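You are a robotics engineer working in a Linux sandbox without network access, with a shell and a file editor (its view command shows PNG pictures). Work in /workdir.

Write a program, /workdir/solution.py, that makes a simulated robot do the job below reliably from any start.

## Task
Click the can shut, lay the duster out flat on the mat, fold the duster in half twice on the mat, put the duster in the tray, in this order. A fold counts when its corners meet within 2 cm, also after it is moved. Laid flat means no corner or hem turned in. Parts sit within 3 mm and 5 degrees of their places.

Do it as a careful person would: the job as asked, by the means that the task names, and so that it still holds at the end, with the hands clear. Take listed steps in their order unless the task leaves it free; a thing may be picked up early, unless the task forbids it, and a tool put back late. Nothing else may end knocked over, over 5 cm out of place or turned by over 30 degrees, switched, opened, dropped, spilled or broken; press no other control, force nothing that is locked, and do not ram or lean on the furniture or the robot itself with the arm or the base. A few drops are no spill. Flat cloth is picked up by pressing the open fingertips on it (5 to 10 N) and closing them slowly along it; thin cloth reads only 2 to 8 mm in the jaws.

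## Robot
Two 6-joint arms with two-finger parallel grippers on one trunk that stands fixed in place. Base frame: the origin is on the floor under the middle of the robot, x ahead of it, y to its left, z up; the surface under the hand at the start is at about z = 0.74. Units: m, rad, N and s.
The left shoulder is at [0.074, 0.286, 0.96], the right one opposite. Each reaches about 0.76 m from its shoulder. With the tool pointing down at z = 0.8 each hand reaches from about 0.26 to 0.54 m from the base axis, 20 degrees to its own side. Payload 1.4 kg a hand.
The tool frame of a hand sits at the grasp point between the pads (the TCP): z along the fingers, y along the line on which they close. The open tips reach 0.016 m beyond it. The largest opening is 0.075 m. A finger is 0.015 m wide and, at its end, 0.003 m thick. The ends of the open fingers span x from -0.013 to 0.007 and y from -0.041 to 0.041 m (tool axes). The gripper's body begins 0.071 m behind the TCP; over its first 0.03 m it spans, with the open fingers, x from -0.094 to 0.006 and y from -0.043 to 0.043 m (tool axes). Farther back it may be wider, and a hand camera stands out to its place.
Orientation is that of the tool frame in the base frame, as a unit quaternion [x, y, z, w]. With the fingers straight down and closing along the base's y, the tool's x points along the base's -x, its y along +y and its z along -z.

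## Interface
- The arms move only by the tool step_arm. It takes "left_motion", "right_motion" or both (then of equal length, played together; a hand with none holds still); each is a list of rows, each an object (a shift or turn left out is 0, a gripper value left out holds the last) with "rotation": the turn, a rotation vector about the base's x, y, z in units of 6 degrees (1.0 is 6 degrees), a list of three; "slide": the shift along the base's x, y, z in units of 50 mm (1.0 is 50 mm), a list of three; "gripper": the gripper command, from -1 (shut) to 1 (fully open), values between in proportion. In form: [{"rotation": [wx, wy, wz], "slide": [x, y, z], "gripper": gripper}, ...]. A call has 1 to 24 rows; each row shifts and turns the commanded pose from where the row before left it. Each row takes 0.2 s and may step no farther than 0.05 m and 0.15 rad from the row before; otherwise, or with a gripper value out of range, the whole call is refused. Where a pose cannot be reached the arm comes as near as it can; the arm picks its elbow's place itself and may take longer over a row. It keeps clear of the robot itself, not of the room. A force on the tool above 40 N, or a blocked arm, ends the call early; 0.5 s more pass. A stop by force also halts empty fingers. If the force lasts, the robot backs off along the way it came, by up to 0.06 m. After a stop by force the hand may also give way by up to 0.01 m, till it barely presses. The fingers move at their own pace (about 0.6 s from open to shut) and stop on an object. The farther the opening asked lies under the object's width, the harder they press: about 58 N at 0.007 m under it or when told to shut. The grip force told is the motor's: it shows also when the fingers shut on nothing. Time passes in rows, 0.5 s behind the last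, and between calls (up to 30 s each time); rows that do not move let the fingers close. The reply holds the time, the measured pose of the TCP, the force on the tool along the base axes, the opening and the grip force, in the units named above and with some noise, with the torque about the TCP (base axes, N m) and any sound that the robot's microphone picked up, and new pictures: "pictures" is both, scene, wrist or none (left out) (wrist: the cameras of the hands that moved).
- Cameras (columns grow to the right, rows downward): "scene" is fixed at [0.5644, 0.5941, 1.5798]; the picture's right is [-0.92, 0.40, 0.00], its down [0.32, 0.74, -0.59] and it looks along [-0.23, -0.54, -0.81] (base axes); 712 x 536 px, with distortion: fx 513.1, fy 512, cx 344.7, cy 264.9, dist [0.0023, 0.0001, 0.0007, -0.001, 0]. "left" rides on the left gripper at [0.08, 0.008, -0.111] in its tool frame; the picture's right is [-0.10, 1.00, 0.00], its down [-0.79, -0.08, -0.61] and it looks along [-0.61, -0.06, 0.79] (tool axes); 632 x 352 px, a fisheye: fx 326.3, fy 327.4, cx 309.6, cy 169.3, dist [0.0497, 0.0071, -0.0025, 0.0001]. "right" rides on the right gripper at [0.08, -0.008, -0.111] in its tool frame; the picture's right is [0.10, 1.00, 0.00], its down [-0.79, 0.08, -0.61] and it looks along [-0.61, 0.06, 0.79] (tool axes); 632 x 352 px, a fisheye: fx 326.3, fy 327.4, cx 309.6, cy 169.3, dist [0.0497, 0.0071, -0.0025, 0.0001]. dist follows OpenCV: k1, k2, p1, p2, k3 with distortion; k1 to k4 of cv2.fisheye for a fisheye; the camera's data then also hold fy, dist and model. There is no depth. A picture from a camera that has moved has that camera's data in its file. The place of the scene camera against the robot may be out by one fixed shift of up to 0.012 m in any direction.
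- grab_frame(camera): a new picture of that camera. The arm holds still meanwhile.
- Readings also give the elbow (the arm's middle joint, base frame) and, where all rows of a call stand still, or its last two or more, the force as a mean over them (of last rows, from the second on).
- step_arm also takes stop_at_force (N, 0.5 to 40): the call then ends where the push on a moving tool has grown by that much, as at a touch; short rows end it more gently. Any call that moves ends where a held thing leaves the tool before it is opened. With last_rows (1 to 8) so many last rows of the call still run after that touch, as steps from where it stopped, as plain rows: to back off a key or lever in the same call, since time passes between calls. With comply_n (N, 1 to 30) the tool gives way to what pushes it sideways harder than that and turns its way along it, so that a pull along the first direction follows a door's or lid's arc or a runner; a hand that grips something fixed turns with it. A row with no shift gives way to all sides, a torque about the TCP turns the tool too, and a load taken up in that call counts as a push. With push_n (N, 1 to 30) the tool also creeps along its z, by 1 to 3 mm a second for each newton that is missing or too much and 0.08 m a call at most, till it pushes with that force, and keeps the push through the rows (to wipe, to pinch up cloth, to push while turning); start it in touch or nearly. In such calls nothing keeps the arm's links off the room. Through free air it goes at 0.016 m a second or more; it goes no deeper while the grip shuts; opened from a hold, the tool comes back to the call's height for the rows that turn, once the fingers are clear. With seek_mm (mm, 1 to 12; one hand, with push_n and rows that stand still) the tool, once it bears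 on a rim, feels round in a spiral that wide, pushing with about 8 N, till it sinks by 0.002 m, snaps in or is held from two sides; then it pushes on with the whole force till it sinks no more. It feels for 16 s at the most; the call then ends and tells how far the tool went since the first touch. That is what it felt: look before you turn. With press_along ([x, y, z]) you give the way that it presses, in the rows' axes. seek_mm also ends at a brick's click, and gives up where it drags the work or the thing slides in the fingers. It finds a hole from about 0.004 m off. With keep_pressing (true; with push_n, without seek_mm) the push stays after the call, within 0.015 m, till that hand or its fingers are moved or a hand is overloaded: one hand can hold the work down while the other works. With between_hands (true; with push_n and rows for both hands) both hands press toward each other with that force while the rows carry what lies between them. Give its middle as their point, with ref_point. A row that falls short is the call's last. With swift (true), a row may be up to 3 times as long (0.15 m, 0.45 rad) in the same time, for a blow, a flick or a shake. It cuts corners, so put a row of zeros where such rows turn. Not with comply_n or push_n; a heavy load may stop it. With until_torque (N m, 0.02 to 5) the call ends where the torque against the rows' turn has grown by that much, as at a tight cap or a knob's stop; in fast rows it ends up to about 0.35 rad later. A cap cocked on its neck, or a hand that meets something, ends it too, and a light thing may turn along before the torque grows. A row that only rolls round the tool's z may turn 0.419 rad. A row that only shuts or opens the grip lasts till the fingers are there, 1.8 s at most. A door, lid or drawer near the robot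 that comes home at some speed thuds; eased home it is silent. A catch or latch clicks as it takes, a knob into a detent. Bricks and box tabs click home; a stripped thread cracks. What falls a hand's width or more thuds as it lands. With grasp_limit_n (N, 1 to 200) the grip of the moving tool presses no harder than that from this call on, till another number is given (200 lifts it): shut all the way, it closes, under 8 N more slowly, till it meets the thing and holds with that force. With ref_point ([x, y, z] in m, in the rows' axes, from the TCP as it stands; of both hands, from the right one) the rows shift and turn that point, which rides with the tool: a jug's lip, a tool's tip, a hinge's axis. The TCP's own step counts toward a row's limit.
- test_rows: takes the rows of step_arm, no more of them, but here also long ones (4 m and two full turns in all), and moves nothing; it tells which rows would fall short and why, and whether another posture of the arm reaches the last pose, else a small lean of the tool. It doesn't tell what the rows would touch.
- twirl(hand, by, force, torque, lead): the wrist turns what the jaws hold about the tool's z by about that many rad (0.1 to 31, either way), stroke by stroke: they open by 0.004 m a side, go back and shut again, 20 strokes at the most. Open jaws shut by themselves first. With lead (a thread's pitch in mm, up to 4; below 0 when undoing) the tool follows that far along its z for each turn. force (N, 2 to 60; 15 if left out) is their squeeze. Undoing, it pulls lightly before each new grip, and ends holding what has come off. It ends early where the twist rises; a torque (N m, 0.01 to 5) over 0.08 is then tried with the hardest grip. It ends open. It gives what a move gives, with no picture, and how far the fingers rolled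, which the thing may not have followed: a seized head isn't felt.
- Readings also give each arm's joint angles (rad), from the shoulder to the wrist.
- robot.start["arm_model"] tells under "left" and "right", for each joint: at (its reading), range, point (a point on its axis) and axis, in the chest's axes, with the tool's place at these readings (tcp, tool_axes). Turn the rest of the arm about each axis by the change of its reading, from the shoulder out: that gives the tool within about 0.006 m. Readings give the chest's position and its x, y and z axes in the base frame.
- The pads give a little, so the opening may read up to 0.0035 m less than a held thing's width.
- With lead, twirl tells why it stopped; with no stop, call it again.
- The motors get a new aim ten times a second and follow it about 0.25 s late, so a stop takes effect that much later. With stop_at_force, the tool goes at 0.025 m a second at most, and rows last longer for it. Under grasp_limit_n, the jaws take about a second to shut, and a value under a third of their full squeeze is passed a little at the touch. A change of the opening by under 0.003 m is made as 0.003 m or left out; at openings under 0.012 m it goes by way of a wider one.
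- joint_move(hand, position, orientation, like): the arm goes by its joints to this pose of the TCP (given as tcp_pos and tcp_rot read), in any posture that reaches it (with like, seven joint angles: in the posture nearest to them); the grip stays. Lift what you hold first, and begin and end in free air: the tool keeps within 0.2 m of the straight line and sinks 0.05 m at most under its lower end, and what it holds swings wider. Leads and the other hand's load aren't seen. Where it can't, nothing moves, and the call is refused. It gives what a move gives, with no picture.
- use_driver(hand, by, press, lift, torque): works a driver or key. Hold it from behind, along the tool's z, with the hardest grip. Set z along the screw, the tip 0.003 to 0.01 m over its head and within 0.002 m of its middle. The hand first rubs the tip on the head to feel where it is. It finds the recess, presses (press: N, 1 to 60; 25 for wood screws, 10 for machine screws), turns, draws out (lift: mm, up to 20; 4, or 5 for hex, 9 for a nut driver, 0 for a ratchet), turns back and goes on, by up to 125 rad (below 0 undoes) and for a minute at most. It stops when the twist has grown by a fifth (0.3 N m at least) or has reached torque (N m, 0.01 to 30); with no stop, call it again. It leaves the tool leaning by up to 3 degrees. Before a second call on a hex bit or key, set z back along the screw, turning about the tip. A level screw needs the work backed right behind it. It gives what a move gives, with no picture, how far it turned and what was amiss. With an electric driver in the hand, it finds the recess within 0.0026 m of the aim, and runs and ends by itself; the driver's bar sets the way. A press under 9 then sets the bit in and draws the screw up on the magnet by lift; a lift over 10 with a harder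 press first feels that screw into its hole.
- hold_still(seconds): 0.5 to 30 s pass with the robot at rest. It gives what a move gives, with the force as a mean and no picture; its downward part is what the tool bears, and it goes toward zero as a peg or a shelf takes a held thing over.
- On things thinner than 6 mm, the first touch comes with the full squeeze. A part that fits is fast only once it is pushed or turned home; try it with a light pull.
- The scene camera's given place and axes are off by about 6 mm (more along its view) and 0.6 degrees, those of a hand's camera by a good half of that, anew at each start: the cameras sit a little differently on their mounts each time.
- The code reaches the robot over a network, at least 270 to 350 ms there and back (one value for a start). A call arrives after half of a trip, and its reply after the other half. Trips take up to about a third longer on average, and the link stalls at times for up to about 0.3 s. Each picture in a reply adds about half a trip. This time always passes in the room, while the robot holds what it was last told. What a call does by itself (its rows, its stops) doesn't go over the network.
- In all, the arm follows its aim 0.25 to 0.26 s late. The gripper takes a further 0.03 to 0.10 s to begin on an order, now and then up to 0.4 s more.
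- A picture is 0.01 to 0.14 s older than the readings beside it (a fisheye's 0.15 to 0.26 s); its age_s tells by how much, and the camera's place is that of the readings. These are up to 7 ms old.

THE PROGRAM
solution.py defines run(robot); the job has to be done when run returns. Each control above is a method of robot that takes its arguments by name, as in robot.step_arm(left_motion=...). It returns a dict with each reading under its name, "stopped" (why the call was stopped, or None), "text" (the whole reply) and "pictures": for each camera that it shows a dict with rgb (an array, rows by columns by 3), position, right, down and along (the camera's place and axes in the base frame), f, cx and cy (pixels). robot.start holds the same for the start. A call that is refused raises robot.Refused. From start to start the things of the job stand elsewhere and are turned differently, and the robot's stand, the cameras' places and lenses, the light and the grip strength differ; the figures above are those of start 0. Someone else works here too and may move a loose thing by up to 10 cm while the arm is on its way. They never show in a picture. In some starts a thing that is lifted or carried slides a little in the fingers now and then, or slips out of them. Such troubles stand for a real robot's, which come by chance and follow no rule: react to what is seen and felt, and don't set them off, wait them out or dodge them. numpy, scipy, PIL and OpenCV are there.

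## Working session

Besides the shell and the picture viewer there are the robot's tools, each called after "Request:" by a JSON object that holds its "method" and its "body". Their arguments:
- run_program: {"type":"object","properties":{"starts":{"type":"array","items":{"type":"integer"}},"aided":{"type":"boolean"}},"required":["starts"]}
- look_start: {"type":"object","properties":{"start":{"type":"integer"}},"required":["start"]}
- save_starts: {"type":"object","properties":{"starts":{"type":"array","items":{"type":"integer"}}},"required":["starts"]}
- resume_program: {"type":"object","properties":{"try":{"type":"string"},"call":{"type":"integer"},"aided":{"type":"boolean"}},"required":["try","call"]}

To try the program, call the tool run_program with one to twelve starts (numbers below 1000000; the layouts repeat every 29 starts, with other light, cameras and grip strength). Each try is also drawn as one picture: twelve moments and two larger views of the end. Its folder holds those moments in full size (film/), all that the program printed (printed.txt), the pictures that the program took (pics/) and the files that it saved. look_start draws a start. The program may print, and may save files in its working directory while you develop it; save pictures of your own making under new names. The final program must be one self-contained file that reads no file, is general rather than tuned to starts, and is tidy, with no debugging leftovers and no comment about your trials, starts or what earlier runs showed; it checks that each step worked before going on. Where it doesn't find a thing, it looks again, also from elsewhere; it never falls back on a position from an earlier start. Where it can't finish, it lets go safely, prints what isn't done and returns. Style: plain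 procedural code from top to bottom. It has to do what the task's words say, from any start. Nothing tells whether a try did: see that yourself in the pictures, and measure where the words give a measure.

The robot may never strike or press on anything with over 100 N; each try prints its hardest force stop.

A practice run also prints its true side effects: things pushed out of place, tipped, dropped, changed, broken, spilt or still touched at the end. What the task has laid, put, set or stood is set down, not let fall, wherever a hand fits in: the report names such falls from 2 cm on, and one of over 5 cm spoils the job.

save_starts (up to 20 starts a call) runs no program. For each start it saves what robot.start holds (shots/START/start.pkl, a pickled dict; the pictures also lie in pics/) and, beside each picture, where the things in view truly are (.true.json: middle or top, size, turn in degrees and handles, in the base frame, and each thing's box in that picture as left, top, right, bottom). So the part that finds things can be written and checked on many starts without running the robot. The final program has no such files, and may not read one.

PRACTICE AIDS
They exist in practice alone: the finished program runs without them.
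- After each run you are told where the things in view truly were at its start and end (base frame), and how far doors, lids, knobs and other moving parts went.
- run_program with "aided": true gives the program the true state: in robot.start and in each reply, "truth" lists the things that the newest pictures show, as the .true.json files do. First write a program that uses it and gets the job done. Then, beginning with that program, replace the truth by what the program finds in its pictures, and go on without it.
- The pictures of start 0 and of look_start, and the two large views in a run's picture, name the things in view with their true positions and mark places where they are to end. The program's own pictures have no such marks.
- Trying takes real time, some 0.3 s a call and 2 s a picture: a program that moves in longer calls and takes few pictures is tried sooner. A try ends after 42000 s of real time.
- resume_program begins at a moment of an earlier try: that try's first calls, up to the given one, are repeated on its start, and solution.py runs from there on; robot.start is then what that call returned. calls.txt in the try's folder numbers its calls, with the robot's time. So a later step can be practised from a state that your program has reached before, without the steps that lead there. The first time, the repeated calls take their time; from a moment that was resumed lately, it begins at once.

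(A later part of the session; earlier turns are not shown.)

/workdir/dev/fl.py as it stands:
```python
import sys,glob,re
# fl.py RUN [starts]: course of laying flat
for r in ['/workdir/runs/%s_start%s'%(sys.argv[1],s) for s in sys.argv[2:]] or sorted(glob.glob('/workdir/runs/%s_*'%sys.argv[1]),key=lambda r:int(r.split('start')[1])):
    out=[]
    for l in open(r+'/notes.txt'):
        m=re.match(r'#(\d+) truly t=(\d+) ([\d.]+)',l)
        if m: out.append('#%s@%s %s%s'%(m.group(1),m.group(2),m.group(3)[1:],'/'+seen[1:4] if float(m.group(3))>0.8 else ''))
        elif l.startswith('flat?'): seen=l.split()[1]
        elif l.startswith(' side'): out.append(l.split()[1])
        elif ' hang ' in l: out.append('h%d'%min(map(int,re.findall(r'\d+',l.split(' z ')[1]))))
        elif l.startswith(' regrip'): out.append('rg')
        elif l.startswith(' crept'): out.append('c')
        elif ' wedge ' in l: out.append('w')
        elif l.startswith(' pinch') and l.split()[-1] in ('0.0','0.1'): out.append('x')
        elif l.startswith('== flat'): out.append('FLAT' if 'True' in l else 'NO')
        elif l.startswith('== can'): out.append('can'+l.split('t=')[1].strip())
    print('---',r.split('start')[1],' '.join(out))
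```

Request:
{"method": "run_program", "body": {"starts": [152,153,154,155,156,157,158,159,160,161,162,163], "aided": true}}

```text
start 152: the program ran to its end; ended at 1225 s after 622 calls; force stops 0; side effects: none; picture: runs/151_start152/film.png
truly, at the start (base frame, m): wax can middle [0.273, -0.023, 0.759], turned -54.0 degrees; wax can lid middle [0.28, -0.162, 0.746], turned -143.0 degrees; duster middle [0.476, 0.008, 0.759], its own corners [[0.417, 0.015, 0.741], [0.408, -0.076, 0.75], [0.525, 0.048, 0.741], [0.432, 0.1, 0.742]], 26% lying open; mat top [0.36, 0.205, 0.74], turned -90.0 degrees; tray top [0.446, 0.476, 0.744], turned -106.0 degrees; crayon middle [0.272, -0.261, 0.748], turned -20.0 degrees; tray middle [0.446, 0.476, 0.755], turned -106.0 degrees
truly, at the end (base frame, m): wax can middle [0.274, -0.024, 0.759], turned -55.0 degrees; wax can lid middle [0.274, -0.024, 0.777], turned -121.0 degrees; duster middle [0.454, 0.475, 0.749], its own corners [[0.387, 0.404, 0.76], [0.385, 0.404, 0.75], [0.388, 0.404, 0.745], [0.385, 0.413, 0.758]], 25% lying open; mat top [0.36, 0.205, 0.74], turned -90.0 degrees; tray top [0.448, 0.479, 0.744], turned -107.0 degrees; crayon middle [0.272, -0.261, 0.748], turned -20.0 degrees; blue shorts middle [0.375, -0.525, 0.766], its own corners (two of the hem, then the upper outer ends) [[0.403, -0.448, 0.741], [0.411, -0.625, 0.741], [0.371, -0.514, 0.761], [0.4, -0.504, 0.768]], the middle of its top edge [0.416, -0.453, 0.765], 21% lying open; tray middle [0.448, 0.479, 0.755], turned -107.0 degrees

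start 153: the program ran to its end; ended at 1953 s after 874 calls; force stops 0; side effects: none; picture: runs/151_start153/film.png
truly, at the start (base frame, m): wax can middle [0.249, -0.092, 0.759], turned 94.0 degrees; wax can lid middle [0.342, -0.175, 0.746], turned -155.0 degrees; duster middle [0.476, -0.07, 0.758], its own corners [[0.427, -0.064, 0.741], [0.396, -0.138, 0.756], [0.512, -0.035, 0.741], [0.474, 0.038, 0.743]], 24% lying open; mat top [0.41, 0.155, 0.74], turned -90.0 degrees; tray top [0.421, 0.405, 0.744], turned -70.0 degrees; crayon middle [0.321, -0.311, 0.748], turned -20.0 degrees; tray middle [0.421, 0.405, 0.755], turned -70.0 degrees
truly, at the end (base frame, m): wax can middle [0.248, -0.092, 0.759], turned 94.0 degrees; wax can lid middle [0.248, -0.092, 0.777], turned -82.0 degrees; duster middle [0.407, 0.158, 0.745], its own corners [[0.264, 0.29, 0.76], [0.287, 0.048, 0.741], [0.548, 0.008, 0.745], [0.545, 0.302, 0.741]], 85% lying open; mat top [0.41, 0.155, 0.74], turned -90.0 degrees; tray top [0.416, 0.473, 0.744], turned -90.0 degrees; crayon middle [0.321, -0.311, 0.748], turned -20.0 degrees; tray middle [0.416, 0.473, 0.755], turned -90.0 degrees; blue shorts middle [0.425, -0.575, 0.766], its own corners (two of the hem, then the upper outer ends) [[0.453, -0.498, 0.741], [0.461, -0.675, 0.741], [0.42, -0.564, 0.761], [0.45, -0.555, 0.768]], the middle of its top edge [0.465, -0.504, 0.765], 21% lying open

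start 154: the program ran to its end; ended at 1813 s after 857 calls; force stops 0; side effects: none; picture: runs/151_start154/film.png
truly, at the start (base frame, m): wax can middle [0.284, -0.077, 0.759], turned -150.0 degrees; wax can lid middle [0.306, -0.19, 0.746], turned 112.0 degrees; duster middle [0.526, -0.128, 0.76], its own corners [[0.459, -0.054, 0.741], [0.436, -0.139, 0.758], [0.61, -0.126, 0.741], [0.548, -0.051, 0.741]], 24% lying open; mat top [0.41, 0.155, 0.74], turned -90.0 degrees; tray top [0.449, 0.41, 0.744], turned -73.0 degrees; crayon middle [0.321, -0.311, 0.748], turned -20.0 degrees; tray middle [0.449, 0.41, 0.755], turned -73.0 degrees
truly, at the end (base frame, m): wax can middle [0.284, -0.077, 0.759], turned -150.0 degrees; wax can lid middle [0.284, -0.077, 0.777], turned 130.0 degrees; duster middle [0.381, 0.139, 0.744], its own corners [[0.515, -0.01, 0.746], [0.527, 0.277, 0.741], [0.235, 0.281, 0.744], [0.25, 0.021, 0.748]], 90% lying open; mat top [0.41, 0.155, 0.74], turned -90.0 degrees; tray top [0.442, 0.472, 0.744], turned -90.0 degrees; crayon middle [0.321, -0.311, 0.748], turned -20.0 degrees; tray middle [0.442, 0.472, 0.755], turned -90.0 degrees; blue shorts middle [0.425, -0.575, 0.766], its own corners (two of the hem, then the upper outer ends) [[0.453, -0.498, 0.741], [0.461, -0.675, 0.741], [0.42, -0.564, 0.761], [0.45, -0.555, 0.768]], the middle of its top edge [0.465, -0.504, 0.765], 21% lying open

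start 155: the program ran to its end; ended at 1856 s after 896 calls; force stops 0; side effects: none; picture: runs/151_start155/film.png
truly, at the start (base frame, m): wax can middle [0.336, -0.135, 0.759], turned 102.0 degrees; wax can lid middle [0.3, -0.307, 0.746], turned -125.0 degrees; duster middle [0.487, -0.166, 0.758], its own corners [[0.424, -0.162, 0.741], [0.414, -0.243, 0.75], [0.514, -0.113, 0.742], [0.447, -0.08, 0.741]], 25% lying open; mat top [0.41, 0.055, 0.74], turned -90.0 degrees; tray top [0.367, 0.279, 0.744], turned -93.0 degrees; crayon middle [0.321, -0.411, 0.748], turned -20.0 degrees; tray middle [0.367, 0.279, 0.755], turned -93.0 degrees; blue shorts middle [0.425, -0.675, 0.766], its own corners (two of the hem, then the upper outer ends) [[0.453, -0.598, 0.741], [0.461, -0.775, 0.741], [0.42, -0.664, 0.761], [0.45, -0.655, 0.768]], the middle of its top edge [0.465, -0.604, 0.765], 21% lying open
truly, at the end (base frame, m): wax can middle [0.338, -0.166, 0.759], turned 103.0 degrees; wax can lid middle [0.338, -0.166, 0.777], turned -92.0 degrees; duster middle [0.382, 0.043, 0.743], its own corners [[0.25, 0.193, 0.744], [0.534, 0.177, 0.741], [0.514, -0.115, 0.741], [0.227, -0.072, 0.758]], 96% lying open; mat top [0.41, 0.055, 0.74], turned -90.0 degrees; tray top [0.369, 0.371, 0.744], turned -90.0 degrees; crayon middle [0.321, -0.411, 0.748], turned -20.0 degrees; tray middle [0.369, 0.371, 0.755], turned -90.0 degrees; blue shorts middle [0.425, -0.675, 0.766], its own corners (two of the hem, then the upper outer ends) [[0.453, -0.598, 0.741], [0.461, -0.775, 0.741], [0.42, -0.664, 0.761], [0.45, -0.655, 0.768]], the middle of its top edge [0.465, -0.604, 0.765], 21% lying open

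start 156: the program ran to its end; ended at 1153 s after 563 calls; force stops 0; side effects: none; picture: runs/151_start156/film.png
truly, at the start (base frame, m): wax can middle [0.387, -0.15, 0.759], turned 86.0 degrees; wax can lid middle [0.495, -0.271, 0.746], turned -38.0 degrees; duster middle [0.513, -0.088, 0.757], its own corners [[0.421, -0.098, 0.741], [0.456, -0.155, 0.756], [0.541, -0.003, 0.741], [0.478, -0.008, 0.741]], 22% lying open; mat top [0.46, 0.105, 0.74], turned -90.0 degrees; tray top [0.502, 0.306, 0.744], turned -107.0 degrees; crayon middle [0.371, -0.361, 0.748], turned -20.0 degrees; blue shorts middle [0.475, -0.625, 0.766], its own corners (two of the hem, then the upper outer ends) [[0.503, -0.548, 0.741], [0.511, -0.725, 0.741], [0.47, -0.614, 0.761], [0.5, -0.605, 0.768]], the middle of its top edge [0.515, -0.554, 0.765], 21% lying open; tray middle [0.502, 0.306, 0.755], turned -107.0 degrees
truly, at the end (base frame, m): wax can middle [0.386, -0.15, 0.759], turned 86.0 degrees; wax can lid middle [0.386, -0.15, 0.777], turned -16.0 degrees; duster middle [0.491, 0.316, 0.749], its own corners [[0.406, 0.275, 0.76], [0.408, 0.264, 0.745], [0.407, 0.262, 0.748], [0.404, 0.266, 0.757]], 27% lying open; mat top [0.46, 0.105, 0.74], turned -90.0 degrees; tray top [0.504, 0.307, 0.744], turned -107.0 degrees; crayon middle [0.371, -0.361, 0.748], turned -20.0 degrees; tray middle [0.504, 0.307, 0.755], turned -107.0 degrees; blue shorts middle [0.475, -0.625, 0.766], its own corners (two of the hem, then the upper outer ends) [[0.503, -0.548, 0.741], [0.511, -0.725, 0.741], [0.47, -0.614, 0.761], [0.5, -0.605, 0.768]], the middle of its top edge [0.515, -0.554, 0.765], 21% lying open

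start 157: the program ran to its end; ended at 974 s after 485 calls; force stops 0; side effects: none; picture: runs/151_start157/film.png
truly, at the start (base frame, m): wax can middle [0.394, -0.357, 0.759], turned -124.0 degrees; wax can lid middle [0.324, -0.249, 0.746], turned -170.0 degrees; duster middle [0.512, -0.221, 0.758], its own corners [[0.452, -0.207, 0.741], [0.44, -0.294, 0.755], [0.557, -0.185, 0.743], [0.491, -0.111, 0.744]], 25% lying open; mat top [0.46, 0.005, 0.74], turned -90.0 degrees; tray top [0.453, 0.266, 0.744], turned -116.0 degrees; crayon middle [0.371, -0.461, 0.748], turned -20.0 degrees; tray middle [0.453, 0.266, 0.755], turned -116.0 degrees
truly, at the end (base frame, m): wax can middle [0.393, -0.358, 0.759], turned -124.0 degrees; wax can lid middle [0.393, -0.358, 0.777], turned -164.0 degrees; duster middle [0.451, 0.322, 0.75], its own corners [[0.407, 0.234, 0.758], [0.403, 0.238, 0.755], [0.403, 0.239, 0.745], [0.403, 0.242, 0.766]], 25% lying open; mat top [0.46, 0.005, 0.74], turned -90.0 degrees; tray top [0.46, 0.322, 0.744], turned -90.0 degrees; crayon middle [0.371, -0.461, 0.748], turned -20.0 degrees; tray middle [0.46, 0.322, 0.755], turned -90.0 degrees

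start 158: the program ran to its end; ended at 1849 s after 873 calls; force stops 0; side effects: none; picture: runs/151_start158/film.png
truly, at the start (base frame, m): wax can middle [0.354, -0.148, 0.759], turned -106.0 degrees; wax can lid middle [0.325, -0.293, 0.746], turned -52.0 degrees; duster middle [0.471, -0.238, 0.759], its own corners [[0.422, -0.215, 0.741], [0.381, -0.291, 0.749], [0.518, -0.222, 0.741], [0.518, -0.137, 0.743]], 24% lying open; mat top [0.41, 0.055, 0.74], turned -90.0 degrees; tray top [0.463, 0.308, 0.744], turned -73.0 degrees; crayon middle [0.321, -0.411, 0.748], turned -20.0 degrees; tray middle [0.463, 0.308, 0.755], turned -73.0 degrees
truly, at the end (base frame, m): wax can middle [0.36, -0.167, 0.759], turned -105.0 degrees; wax can lid middle [0.36, -0.167, 0.777], turned -33.0 degrees; duster middle [0.462, 0.363, 0.749], its own corners [[0.423, 0.282, 0.752], [0.424, 0.278, 0.751], [0.414, 0.27, 0.751], [0.412, 0.273, 0.746]], 27% lying open; mat top [0.41, 0.055, 0.74], turned -90.0 degrees; tray top [0.467, 0.368, 0.744], turned -89.0 degrees; crayon middle [0.321, -0.411, 0.748], turned -20.0 degrees; tray middle [0.467, 0.368, 0.755], turned -89.0 degrees; blue shorts middle [0.425, -0.675, 0.766], its own corners (two of the hem, then the upper outer ends) [[0.453, -0.598, 0.741], [0.461, -0.775, 0.741], [0.42, -0.664, 0.761], [0.45, -0.655, 0.768]], the middle of its top edge [0.465, -0.604, 0.765], 21% lying open

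start 159: the program ran to its end; ended at 1984 s after 980 calls; force stops 0; side effects: none; picture: runs/151_start159/film.png
truly, at the start (base frame, m): wax can middle [0.288, -0.114, 0.759], turned -30.0 degrees; wax can lid middle [0.381, -0.11, 0.746], turned -24.0 degrees; duster middle [0.557, -0.148, 0.761], its own corners [[0.466, -0.124, 0.741], [0.483, -0.217, 0.752], [0.633, -0.094, 0.741], [0.585, -0.048, 0.758]], 22% lying open; mat top [0.46, 0.105, 0.74], turned -90.0 degrees; tray top [0.396, 0.301, 0.744], turned -91.0 degrees; crayon middle [0.371, -0.361, 0.748], turned -20.0 degrees; tray middle [0.396, 0.301, 0.755], turned -91.0 degrees
truly, at the end (base frame, m): wax can middle [0.289, -0.115, 0.759], turned -30.0 degrees; wax can lid middle [0.289, -0.115, 0.777], turned -49.0 degrees; duster middle [0.433, 0.105, 0.743], its own corners [[0.563, -0.042, 0.745], [0.55, 0.242, 0.742], [0.292, 0.25, 0.743], [0.304, -0.036, 0.757]], 90% lying open; mat top [0.46, 0.105, 0.74], turned -90.0 degrees; tray top [0.41, 0.423, 0.744], turned -90.0 degrees; crayon middle [0.371, -0.361, 0.748], turned -20.0 degrees; tray middle [0.41, 0.423, 0.755], turned -90.0 degrees; blue shorts middle [0.475, -0.625, 0.766], its own corners (two of the hem, then the upper outer ends) [[0.503, -0.548, 0.741], [0.511, -0.725, 0.741], [0.47, -0.614, 0.761], [0.5, -0.605, 0.768]], the middle of its top edge [0.515, -0.554, 0.765], 21% lying open

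start 160: the program ran to its end; ended at 744 s after 345 calls; force stops 0; side effects: none; picture: runs/151_start160/film.png
truly, at the start (base frame, m): wax can middle [0.212, -0.103, 0.759], turned 34.0 degrees; wax can lid middle [0.344, -0.216, 0.746], turned -109.0 degrees; duster middle [0.517, -0.18, 0.759], its own corners [[0.463, -0.181, 0.741], [0.438, -0.257, 0.751], [0.563, -0.149, 0.741], [0.533, -0.083, 0.746]], 25% lying open; mat top [0.41, 0.105, 0.74], turned -90.0 degrees; tray top [0.363, 0.381, 0.744], turned -71.0 degrees; crayon middle [0.321, -0.361, 0.748], turned -20.0 degrees; tray middle [0.363, 0.381, 0.755], turned -71.0 degrees
truly, at the end (base frame, m): wax can middle [0.214, -0.118, 0.759], turned 34.0 degrees; wax can lid middle [0.214, -0.118, 0.777], turned -83.0 degrees; duster middle [0.361, 0.389, 0.749], its own corners [[0.348, 0.298, 0.759], [0.342, 0.291, 0.749], [0.341, 0.29, 0.754], [0.348, 0.293, 0.759]], 26% lying open; mat top [0.41, 0.105, 0.74], turned -90.0 degrees; tray top [0.363, 0.388, 0.744], turned -70.0 degrees; crayon middle [0.321, -0.361, 0.748], turned -20.0 degrees; tray middle [0.363, 0.388, 0.755], turned -70.0 degrees; blue shorts middle [0.425, -0.625, 0.766], its own corners (two of the hem, then the upper outer ends) [[0.453, -0.548, 0.741], [0.461, -0.725, 0.741], [0.42, -0.614, 0.761], [0.45, -0.605, 0.768]], the middle of its top edge [0.465, -0.554, 0.765], 21% lying open

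start 161: the program ran to its end; ended at 2054 s after 996 calls; force stops 0; side effects: none; picture: runs/151_start161/film.png
truly, at the start (base frame, m): wax can middle [0.38, -0.133, 0.759], turned 4.0 degrees; wax can lid middle [0.343, -0.285, 0.746], turned 61.0 degrees; duster middle [0.525, -0.232, 0.756], its own corners [[0.46, -0.195, 0.741], [0.428, -0.286, 0.751], [0.578, -0.216, 0.741], [0.534, -0.131, 0.741]], 29% lying open; mat top [0.46, 0.055, 0.74], turned -90.0 degrees; tray top [0.555, 0.282, 0.744], turned -115.0 degrees; crayon middle [0.371, -0.411, 0.748], turned -20.0 degrees; tray middle [0.555, 0.282, 0.755], turned -115.0 degrees
truly, at the end (base frame, m): wax can middle [0.385, -0.168, 0.759], turned 4.0 degrees; wax can lid middle [0.385, -0.168, 0.777], turned 70.0 degrees; duster middle [0.509, 0.39, 0.75], its own corners [[0.453, 0.312, 0.764], [0.45, 0.325, 0.759], [0.433, 0.322, 0.745], [0.432, 0.328, 0.745]], 26% lying open; mat top [0.46, 0.055, 0.74], turned -90.0 degrees; tray top [0.519, 0.373, 0.744], turned -91.0 degrees; crayon middle [0.371, -0.411, 0.748], turned -20.0 degrees; tray middle [0.519, 0.373, 0.755], turned -91.0 degrees; blue shorts middle [0.475, -0.675, 0.766], its own corners (two of the hem, then the upper outer ends) [[0.503, -0.598, 0.741], [0.511, -0.775, 0.741], [0.47, -0.664, 0.761], [0.5, -0.655, 0.768]], the middle of its top edge [0.515, -0.604, 0.765], 21% lying open

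start 162: the program ran to its end; ended at 604 s after 294 calls; force stops 0; side effects: none; picture: runs/151_start162/film.png
truly, at the start (base frame, m): wax can middle [0.312, -0.273, 0.759], turned 80.0 degrees; wax can lid middle [0.384, -0.114, 0.746], turned -31.0 degrees; duster middle [0.521, -0.217, 0.758], its own corners [[0.472, -0.187, 0.741], [0.432, -0.268, 0.751], [0.586, -0.185, 0.741], [0.559, -0.109, 0.742]], 24% lying open; mat top [0.46, 0.105, 0.74], turned -90.0 degrees; tray top [0.554, 0.325, 0.744], turned -73.0 degrees; crayon middle [0.371, -0.361, 0.748], turned -20.0 degrees; blue shorts middle [0.475, -0.625, 0.766], its own corners (two of the hem, then the upper outer ends) [[0.503, -0.548, 0.741], [0.511, -0.725, 0.741], [0.47, -0.614, 0.761], [0.5, -0.605, 0.768]], the middle of its top edge [0.515, -0.554, 0.765], 21% lying open
truly, at the end (base frame, m): wax can middle [0.312, -0.273, 0.759], turned 80.0 degrees; wax can lid middle [0.312, -0.273, 0.777], turned -55.0 degrees; duster middle [0.559, 0.313, 0.75], its own corners [[0.54, 0.213, 0.756], [0.541, 0.219, 0.75], [0.542, 0.222, 0.747], [0.534, 0.219, 0.758]], 25% lying open; mat top [0.46, 0.105, 0.74], turned -90.0 degrees; tray top [0.56, 0.314, 0.744], turned -72.0 degrees; crayon middle [0.371, -0.361, 0.748], turned -20.0 degrees; tray middle [0.56, 0.314, 0.755], turned -72.0 degrees; blue shorts middle [0.475, -0.625, 0.766], its own corners (two of the hem, then the upper outer ends) [[0.503, -0.548, 0.741], [0.511, -0.725, 0.741], [0.47, -0.614, 0.761], [0.5, -0.605, 0.768]], the middle of its top edge [0.515, -0.554, 0.765], 21% lying open

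start 163: the program ran to its end; ended at 1847 s after 832 calls; force stops 0; side effects: none; picture: runs/151_start163/film.png
truly, at the start (base frame, m): wax can middle [0.321, -0.09, 0.759], turned -125.0 degrees; wax can lid middle [0.351, -0.262, 0.746], turned 149.0 degrees; duster middle [0.534, -0.19, 0.759], its own corners [[0.48, -0.156, 0.741], [0.449, -0.239, 0.766], [0.582, -0.161, 0.752], [0.584, -0.096, 0.757]], 22% lying open; mat top [0.46, 0.105, 0.74], turned -90.0 degrees; tray top [0.508, 0.289, 0.744], turned -100.0 degrees; crayon middle [0.371, -0.361, 0.748], turned -20.0 degrees; tray middle [0.508, 0.289, 0.755], turned -100.0 degrees
truly, at the end (base frame, m): wax can middle [0.32, -0.116, 0.759], turned -125.0 degrees; wax can lid middle [0.32, -0.116, 0.777], turned -171.0 degrees; duster middle [0.411, 0.125, 0.743], its own corners [[0.529, 0.29, 0.75], [0.558, 0.0, 0.751], [0.294, -0.035, 0.741], [0.292, 0.228, 0.741]], 93% lying open; mat top [0.46, 0.105, 0.74], turned -90.0 degrees; tray top [0.508, 0.421, 0.744], turned -90.0 degrees; crayon middle [0.371, -0.361, 0.748], turned -20.0 degrees; tray middle [0.508, 0.421, 0.755], turned -90.0 degrees; blue shorts middle [0.475, -0.625, 0.766], its own corners (two of the hem, then the upper outer ends) [[0.503, -0.548, 0.741], [0.511, -0.725, 0.741], [0.47, -0.614, 0.761], [0.5, -0.605, 0.768]], the middle of its top edge [0.515, -0.554, 0.765], 21% lying open
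```

```bash
cd /workdir/dev; python3 fl.py 151; python3 rel.py 151
```

```text
--- 152 can78 #1@115 .26 c h8 x w #4@276 .92/.90 s #5@303 .92/.90 s #6@329 .95/.93 s #7@358 .93/.91 s #8@384 .96/.93 FLAT #31@686 .27 h16 h14 rg c h7 w #36@929 .96/.93 s #37@959 .97/.94 #38@959 .97/.94 FLAT
--- 153 can106 #1@156 .24 c h6 w #4@310 .97/.93 s #5@342 .99/.96 #6@342 .99/.96 FLAT #29@677 .27 h5 x w #32@852 .98/.93 s #33@883 .93/.89 e2 #34@909 .92/.89 s #35@938 .96/.92 s #36@971 .97/.91 N #37@1070 .00/.95 #38@1070 .00/.95 FLAT #68@1553 .25 h13 rg c h15 h13 rg c h12 h11 rg h12 w NO
--- 154 can80 #1@106 .24 c h12 h11 rg c h13 h8 rg c h11 h11 rg c h0 h0 rg c #10@470 .20 #11@486 .20 c h14 rg c h8 h8 rg x h23 h20 rg c h15 h15 rg c #19@939 .26 c h12 w #22@1076 .45 h22 rg c h13 h11 rg c h14 w #28@1356 .85/.82 s #29@1380 .90/.88 e0e1 #30@1425 .90/.87 s #31@1448 .88/.86 LO #33@1563 .87/.85 e1 #34@1585 .86/.84 s #35@1612 .92/.89 e1 #36@1634 .91/.88 NO #37@1705 .77 N NO
--- 155 can58 #1@104 .25 h24 h23 rg c h6 w #6@344 .97/.94 s #7@367 .98/.95 #8@367 .98/.95 FLAT #38@715 .27 h12 rg c h20 h20 rg c h6 h6 rg h12 w #46@1146 .84/.82 s #47@1169 .90/.86 e0 #48@1195 .89/.85 LO #50@1304 .97/.95 e2 #51@1324 .96/.93 s #52@1349 .88/.84 N #53@1437 .96/.93 s #54@1462 .97/.93 s #55@1484 .98/.95 #56@1484 .98/.95 FLAT #76@1722 .26 h5 w NO
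--- 156 can72 #1@99 .22 c h19 h18 rg c h7 rg h6 w #7@416 .90/.90 s #8@440 .90/.90 e2 #9@462 .90/.89 s #10@486 .90/.91 e2 #11@505 .90/.90 NO #12@586 .89/.88 s #13@613 .87/.87 s #14@636 .87/.87 e2 #15@657 .87/.87 N #16@747 .96/.94 e1 #17@769 .94/.93 s #18@795 .98/.97 #19@795 .98/.97 FLAT
--- 157 can82 #1@111 .25 c h8 w #4@250 .93/.91 s #5@275 .97/.95 #6@275 .97/.95 FLAT #24@496 .45 h7 w #27@631 .95/.92 s #28@654 .95/.93 s #29@679 .98/.94 #30@679 .98/.94 FLAT
--- 158 can82 #1@127 .24 h17 h17 rg c h11 h11 rg c h9 w h9 rg h9 w #11@564 .92/.89 s #12@589 .97/.93 s #13@613 .93/.89 s #14@638 .94/.90 s #15@661 .95/.91 N #16@747 .95/.91 s #17@772 .99/.94 e0 #18@799 .97/.92 s #19@822 .97/.93 s #20@846 .98/.93 N #21@929 .93/.88 s #22@952 .95/.92 s #23@976 .97/.93 s #24@999 .99/.95 #25@999 .99/.95 FLAT #50@1252 .26 h16 rg h20 h20 rg c h8 w #56@1572 .97/.94 s #57@1597 .00/.96 #58@1597 .00/.96 FLAT
--- 159 can69 #1@97 .22 h28 h24 rg h9 h7 rg h8 w #8@421 .37 h13 rg c h18 h16 rg c h11 h9 rg c h8 w #16@757 .92/.90 s #17@781 .94/.92 e3 #18@800 .92/.90 s #19@824 .93/.90 s #20@849 .95/.93 FLAT #49@1154 .27 h17 rg c h6 w #53@1361 .95/.92 s #54@1386 .96/.93 s #55@1410 .96/.93 #56@1410 .96/.93 FLAT #81@1652 .26 h23 rg c h8 h5 rg h10 x w NO
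--- 160 can82 #1@144 .25 c h9 x w #4@309 .57 L #6@445 .96/.95 #7@445 .96/.95 FLAT
--- 161 can98 #1@158 .29 c h9 w #4@320 .95/.92 s #5@347 .96/.93 e3 #6@370 .95/.92 s #7@398 .00/.96 #8@398 .00/.96 FLAT #27@641 .33 h11 h11 rg c h9 w #32@872 .95/.91 s #33@901 .99/.95 #34@901 .99/.95 FLAT #59@1183 .26 h15 rg h10 w #63@1448 .89/.85 s #64@1476 .91/.88 e3 #65@1500 .90/.87 s #66@1526 .91/.88 L #68@1656 .95/.92 s #69@1682 .98/.94 #70@1682 .98/.94 FLAT
--- 162 can79 #1@106 .24 c h9 x w #4@273 .95/.90 s #5@298 .98/.94 #6@298 .98/.94 FLAT
--- 163 can91 #1@140 .22 h29 h27 rg c h14 w #6@375 .87/.85 s #7@398 .84/.83 e0 #8@424 .83/.81 N #9@500 .76 L #11@621 .89/.86 s #12@645 .89/.85 e2 #13@666 .88/.85 RO #15@742 .72 h0 h8 rg c h15 h14 rg c h9 w #22@1079 .91/.88 s #23@1104 .91/.88 e0e2 #24@1148 .89/.85 NO #25@1240 .85/.82 e2e3 #26@1278 .94/.92 s #27@1304 .93/.90 e3 #28@1323 .92/.89 N #29@1412 .93/.91 s #30@1438 .91/.88 e3 #31@1458 .90/.87 s #32@1481 .91/.87 RO #34@1558 .81/.78 L #36@1669 .88/.86 s #37@1693 .94/.91 e3 #38@1711 .95/.92 s #39@1736 .97/.93 e3 #40@1756 .95/.92 N NO
--- 152 
  flat t=384|mr-3/2:0|ml-2/3:1|L -3,1,6 g2|R -11,5,7 g13|st[305,142,305,143]|o3.3|st[298,144,304,133]|o6.9|sq[164,157]|twice 32/33 (-11,4,5 -21,10,9 -22,24,9) g40 e606|twice 32/33 (-11,4,4 -21,9,5 -26,20,6) g19 e37|twice 33/34 (-11,3,4 -22,8,5 -27,20,6) g40 e247|twice 34/34 (-11,3,3 -23,7,4 -29,18,5) g17 e159|
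  flat t=959|mr-2/4:-10|ml-1/6:3|L -4,2,1 g0|R -8,4,7 g15|st[302,140,301,145]|o5.1|sq[150,162]|twice 9/14 (-9,3,2 -8,-1,12 -4,5,12) g13|sq[150,162]|o4.2|scoop 8/14|rim 5/13|sq[153,147]|trayl 8/15 (-3,0,5 -1,0,14 -4,7,13) g11|home 9/16|The job is done
--- 153 
  flat t=342|mr0/-2:2|ml2/1:1|L -7,2,6 g1|R -10,5,1 g5|st[305,142,295,144]|o3.0|st[299,143,284,141]|o4.4|sq[148,164]|twice 16/16 (-8,4,2 -2,-6,7 -1,10,10) g19 e51|twice 17/17 (-8,4,1 -2,-7,4 -3,10,8) g19 e72|twice 17/17 (-8,4,1 -2,-6,4 -8,10,8) g17 e11|twice 16/17 (-8,4,1 -2,-6,5 -9,9,10) g16|
  flat t=1070|mr2/-10:-7|ml7/-2:-3|L -6,0,3 g1|R -3,2,4 g2|st[296,143,298,146]|o3.0|st[287,142,292,139]|o3.3|st[287,142,301,134]|o3.7|sq[166,149]|twice 12/19 (-4,3,2 -3,-9,11 -1,-3,19) g7|sq[167,148]|o3.3|scoop 12/18|rim 13/18|sq[157,153]|trayl 12/19 (0,-1,5 11,-6,12 6,4,18) g26 e20|
  flat False t=1948|Not done: lay t
--- 154 
  flat False t=1809|Not done: lay t
--- 155 
  flat t=367|mr7/-3:5|ml0/-1:0|L -4,-1,-1 g3|R -7,0,4 g4 e3|st[294,145,297,137]|o2.8|st[288,145,297,134]|o8.8|sq[157,153]|twice 13/13 (-5,-1,3 -3,3,9 0,11,5) g19|twice 12/12 (-5,-1,4 -3,3,9 1,10,5) g18|twice 13/13 (-4,0,2 -2,5,8 1,12,6) g16|twice 11/12 (-3,0,2 -3,5,7 0,11,6) g14|sq[152,158]|o5.0|scoop 11/12|rim 10/10|sq[153,150]|trayl 14/14 (-3,-2,4 -1,6,4 -6,12,3) g18|
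  flat t=1484|mr-1/-1:2|ml7/-3:8|L -10,28,1 g2|R -5,9,-4 g7 e2|st[301,141,299,135]|o6.8|sq[155,153]|twice 35/41 (-6,8,-3 0,4,8 21,28,21) g31 e32|twice 31/39 (-6,7,-3 0,3,7 18,26,22) g28 e25|twice 25/34 (-5,7,-2 0,4,6 12,22,23) g29 e136|twice 23/33 (-5,6,-2 1,4,6 12,20,23) g27 e5|
  flat False t=1852|Not done: lay t
--- 156 
  flat t=795|mr2/-3:3|ml-0/-5:-8|L -28,-1,9 g8|R -4,1,2 g3|st[308,145,296,138]|o3.4|st[290,144,285,135]|o6.1|sq[156,158]|twice 14/20 (-3,1,3 -4,3,18 1,14,15) g18 e96|twice 13/19 (-3,1,4 -4,4,17 1,13,15) g17 e87|twice 13/20 (-3,1,3 -6,4,14 -5,13,15) g18 e89|twice 13/20 (-3,0,2 -5,3,14 -5,12,16) g15 e11|sq[154,159]|o4.9|scoop 13/21|rim 6/14|sq[156,149]|trayl 12/18 (0,-3,3 -3,0,13 -4,9,16) g12|home 13/18|The job is done
--- 157 
  flat t=275|mr-3/8:3|mr-4/9:5|ml-2/-0:1|L -7,0,5 g0|R -3,3,6 g3|st[298,143,295,145]|o2.7|st[290,145,284,144]|o2.3|st[275,144,257,143]|sq[276,157]|
  flat t=679|mr1/2:-0|ml0/0:3|L -4,-4,3 g5|R -2,0,8 g2|st[297,145,291,142]|o4.2|sq[154,157]|twice 7/21 (-2,-1,8 0,-3,9 2,4,21) g8|sq[155,155]|o3.8|scoop 7/21|rim 7/21|sq[156,151]|trayl 8/21 (0,-1,10 4,-5,13 0,3,21) g9|home 8/21|The job is done
--- 158 
  flat t=999|mr1/-2:-1|ml2/-0:7|L -7,2,9 g1|R -2,1,-1 g4|st[298,132,299,145]|o3.8|sq[155,155]|twice 13/23 (-7,1,-1 -2,-11,7 4,-4,19) g16|twice 13/19 (-7,2,0 -2,-11,8 2,-4,16) g13|sq[152,155]|o5.1|scoop 13/19|rim 17/22|sq[160,153]|trayl 17/21 (-2,-3,1 13,-11,11 10,-3,19) g17|
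  flat t=1597|mr-0/5:2|ml-2/4:4|L -6,-6,4 g6|R -8,-4,3 g3|st[305,148,299,146]|o8.6|sq[156,153]|twice 12/13 (-4,-1,3 0,3,6 4,8,8) g15|twice 10/11 (-4,-2,3 1,2,5 3,6,6) g12|sq[156,153]|o4.8|scoop 12/12|rim 15/16|sq[159,149]|trayl 15/15 (2,-3,5 12,5,5 11,9,6) g18|Not done: fold 
--- 159 
  flat t=849|mr-5/-20:-29|mr-0/12:3|mr-0/10:0|ml-2/-1:-7|L 5,-4,13 g2|R -11,-4,5 g1|st[291,137,291,147]|o7.4|sq[156,153]|twice 12/17 (-9,0,3 -1,3,5 0,9,15) g14|twice 11/15 (-10,0,2 -2,3,4 -2,8,12) g12|sq[156,153]|o3.3|scoop 13/16|rim 21/24|sq[157,148]|trayl 20/24 (0,-1,7 13,7,5 14,14,14) g21 e51|
  flat t=1410|mr2/-0:1|ml2/-11:-6|L -2,-2,0 g3|R -21,-12,7 g5|st[307,151,293,141]|o3.7|sq[157,152]|twice 26/26 (-22,-14,2 -14,-13,17 -11,-10,17) g15|twice 26/26 (-22,-14,2 -15,-14,15 -12,-11,15) g12|sq[156,152]|o3.7|scoop 25/25|rim 17/18|sq[158,147]|trayl 16/17 (-6,-12,11 8,-5,9 9,-5,11) g22|
  flat False t=1980|Not done: lay t
--- 160 
  flat t=445|mr3/-1:5|ml2/-6:-9|L -4,-2,-1 g7|R -8,2,1 g4 e2|st[301,141,295,142]|o6.2|sq[151,157]|twice 13/15 (-6,2,3 0,0,13 7,3,11) g13|sq[151,157]|o3.8|scoop 14/16|rim 11/14|sq[156,147]|trayl 10/13 (-2,-1,6 6,0,10 7,5,10) g11|home 10/13|The job is done
--- 161 
  flat t=398|mr1/-3:-3|ml-3/-3:-7|L -2,-6,16 g2|R -6,0,2 g3|st[300,144,290,142]|o3.1|st[283,144,279,138]|o7.6|sq[150,222]|
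  flat t=901|mr-4/4:3|ml2/-4:3|L -5,-4,0 g4|R -8,-4,0 g2|st[293,143,296,142]|o4.5|sq[156,151]|twice 18/27 (-7,-3,0 -13,6,14 -6,15,21) g16|twice 17/26 (-7,-3,0 -13,6,12 -6,14,20) g15|sq[155,151]|o3.4|scoop 17/25|rim 18/24|sq[156,147]|trayl 20/30 (-2,-2,1 -14,4,12 -16,13,22) g21 e196|
  flat t=1682|mr-4/-6:-4|ml0/-18:-17|ml1/12:13|ml-0/-6:-5|L -9,8,0 g4|R -1,6,0 g10|st[300,136,293,140]|o3.4|st[284,134,294,142]|o7.6|sq[163,149]|twice 20/26 (-2,7,0 3,-8,21 11,11,13) g11|sq[162,150]|o7.0|scoop 18/27|rim 29/33|sq[164,154]|trayl 26/32 (-1,6,0 20,-10,19 17,3,14) g26|Not done: fold 
--- 162 
  flat t=298|mr-1/-1:1|ml-1/2:-4|L -9,2,2 g2|R -3,3,1 g4|st[296,142,291,139]|o3.1|st[283,141,291,134]|o5.0|sq[156,152]|twice 7/12 (-2,3,2 -7,-2,10 -4,5,11) g8|sq[156,152]|o4.2|scoop 7/12|rim 11/15|sq[153,150]|trayl 10/15 (-3,-2,3 -6,-9,9 -10,-2,11) g9|home 9/13|The job is done
--- 163 
  flat False t=1843|Not done: lay t
```

```bash
cd /workdir/dev; ls; wc -l core.py things.py can.py tray.py see.py cloth.py fold.py main.py; mkdir -p v151; cp core.py things.py can.py tray.py see.py cloth.py fold.py main.py v151/; cat main.py; cat e51.py; cat m.sh mk.sh
```

```text
b2.py
base.py
both.py
callat.sh
can.py
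cloth.py
cloth_old.py
cm.py
core.py
crop.py
dbg.py
e1.py
e10.py
e11.py
e12.py
e13.py
e14.py
e15.py
e16.py
e17.py
e18.py
e19.py
e2.py
e20.py
e21.py
e22.py
e23.py
e24.py
e25.py
e26.py
e27.py
e28.py
e29.py
e3.py
e30.py
e31.py
e32.py
e33.py
e34.py
e35.py
e36.py
e37.py
e38.py
e39.py
e4.py
e40.py
e41.py
e42.py
e43.py
e44.py
e45.py
e46.py
e47.py
e48.py
e49.py
e5.py
e50.py
e51.py
e52.py
e53.py
e54.py
e55.py
e56.py
e57.py
e58.py
e59.py
e6.py
e60.py
e61.py
e62.py
e63.py
e64.py
e65.py
e66.py
e67.py
e7.py
e8.py
e9.py
ed.py
ed1.py
ed2.py
ed3.py
ed4.py
f1.py
f2.py
first.py
fl.py
flats.py
fold.py
fold_mid.py
fold_old.py
fold_two.py
gs.py
hangs.py
held.py
high.py
hyst.py
hyst2.py
laid.py
last.py
lo.py
m.sh
main.py
misses.py
mk.sh
msk.py
n.sh
off.py
old
ov.py
pick.py
pk.py
pp.py
queue.txt
rel.py
rl.py
see.py
sh.py
sheet.py
sk.py
some.py
st.py
t1.py
t10.py
t11.py
t12.py
t13.py
t14.py
t2.py
t3.py
t4.py
t5.py
t6.py
t7.py
t8.py
t9.py
things.py
tops.py
tray.py
tw.py
typ.py
ud.py
und.py
v.py
v074
v080
v083
v090
v100
v107
v116
v128
v138
v144
vis0.py
w2.py
wf.py
wv.py
ww.py
x.py
  629 core.py
  111 things.py
  181 can.py
   67 tray.py
  146 see.py
  449 cloth.py
  229 fold.py
   70 main.py
 1882 total


# ---------------------------------------------------------------- the job

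STEPS = ("click the can shut", "lay the duster out flat", "fold the duster in half twice", "put the duster in the tray")


def fold_and_stow():
    """One go at the duster, from however it lies. The number of steps that are done is kept up to date."""
    S["done"], four = 1, lay_flat()
    mark("flat %s" % bool(four)) #dbg
    if four is None:
        return
    S["done"] = 2
    if not fold_once(four):
        return
    for attempt in range(3):
        ends = find_strip()
        mark("once") #dbg
        if ends is None or fold_again(*ends, attempt):
            break
    for attempt in range(3):
        four = square_corners(find_duster()[0])
        if four is None or not corners_meet(four):
            S["done"] = 2
            return
        S["done"], four = 3, square_corners(find_duster()[0]) or four
        mark("twice") #dbg
        if stow(four, attempt):
            mark("stowed") #dbg
            S["done"] = 4 if lies_in_tray() else 2
            return


def do_job():
    if not (survey() and close_can()):
        return
    mark("can") #dbg
    S["done"] = 1
    for attempt in range(8):
        S["meet"] = min(0.0155 + 0.001 * attempt, 0.0185)
        if S["reply"]["time"] > LIMIT: return #dbg
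        slide_can()
        park()
        clear_mat()
        mark("tray") #dbg
        if "tray" in S:
            fold_and_stow()
        set_down()
        if S["done"] == len(STEPS):
            break
    if "tray_home" in S and S["done"] == len(STEPS):
        move_tray(lambda tray: S["tray_home"], np.zeros((0, 3)), 0.015)
        pairs("home") #dbg


def run(robot):
    begin(robot)
    setup() #dbg
    try:
        do_job()
    except robot.Refused as refusal:
        print("The robot refused a move:", refusal)
        for hand in HANDS:
            restart(hand)
        if S["done"] == 0 and "lid_from" in S:
            put_lid_down("right")
        set_down()
    missing = STEPS[S["done"]:]
    print("Not done: " + ", ".join(missing) + "." if missing else "The job is done.")
V={}; LIMIT=1800
def setup(): pass
#!/bin/bash
cd /workdir/dev; ./mk.sh core.py things.py can.py tray.py see.py cloth.py fold.py main.py dbg.py "$@"
python3 und.py
#!/bin/bash
cd /workdir/dev; cat "$@" > ../solution.py; python3 - <<'P'
import ast,builtins,collections
src=open('/workdir/solution.py').read(); t=ast.parse(src)
c=collections.Counter(n.name for n in t.body if isinstance(n,ast.FunctionDef))
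print('dups',[k for k,v in c.items() if v>1])
g={}; exec(src,g)
import symtable
def walk(s):
    for y in s.get_symbols():
        if y.is_global() and y.is_referenced() and y.get_name() not in g and not hasattr(builtins,y.get_name()): print('undefined',y.get_name(),'in',s.get_name())
        if s.get_type()=='function' and y.is_local() and y.get_name() in c: print('shadow',y.get_name(),'in',s.get_name())
    for k in s.get_children(): walk(k)
walk(symtable.symtable(src,'s','exec'))
P
```

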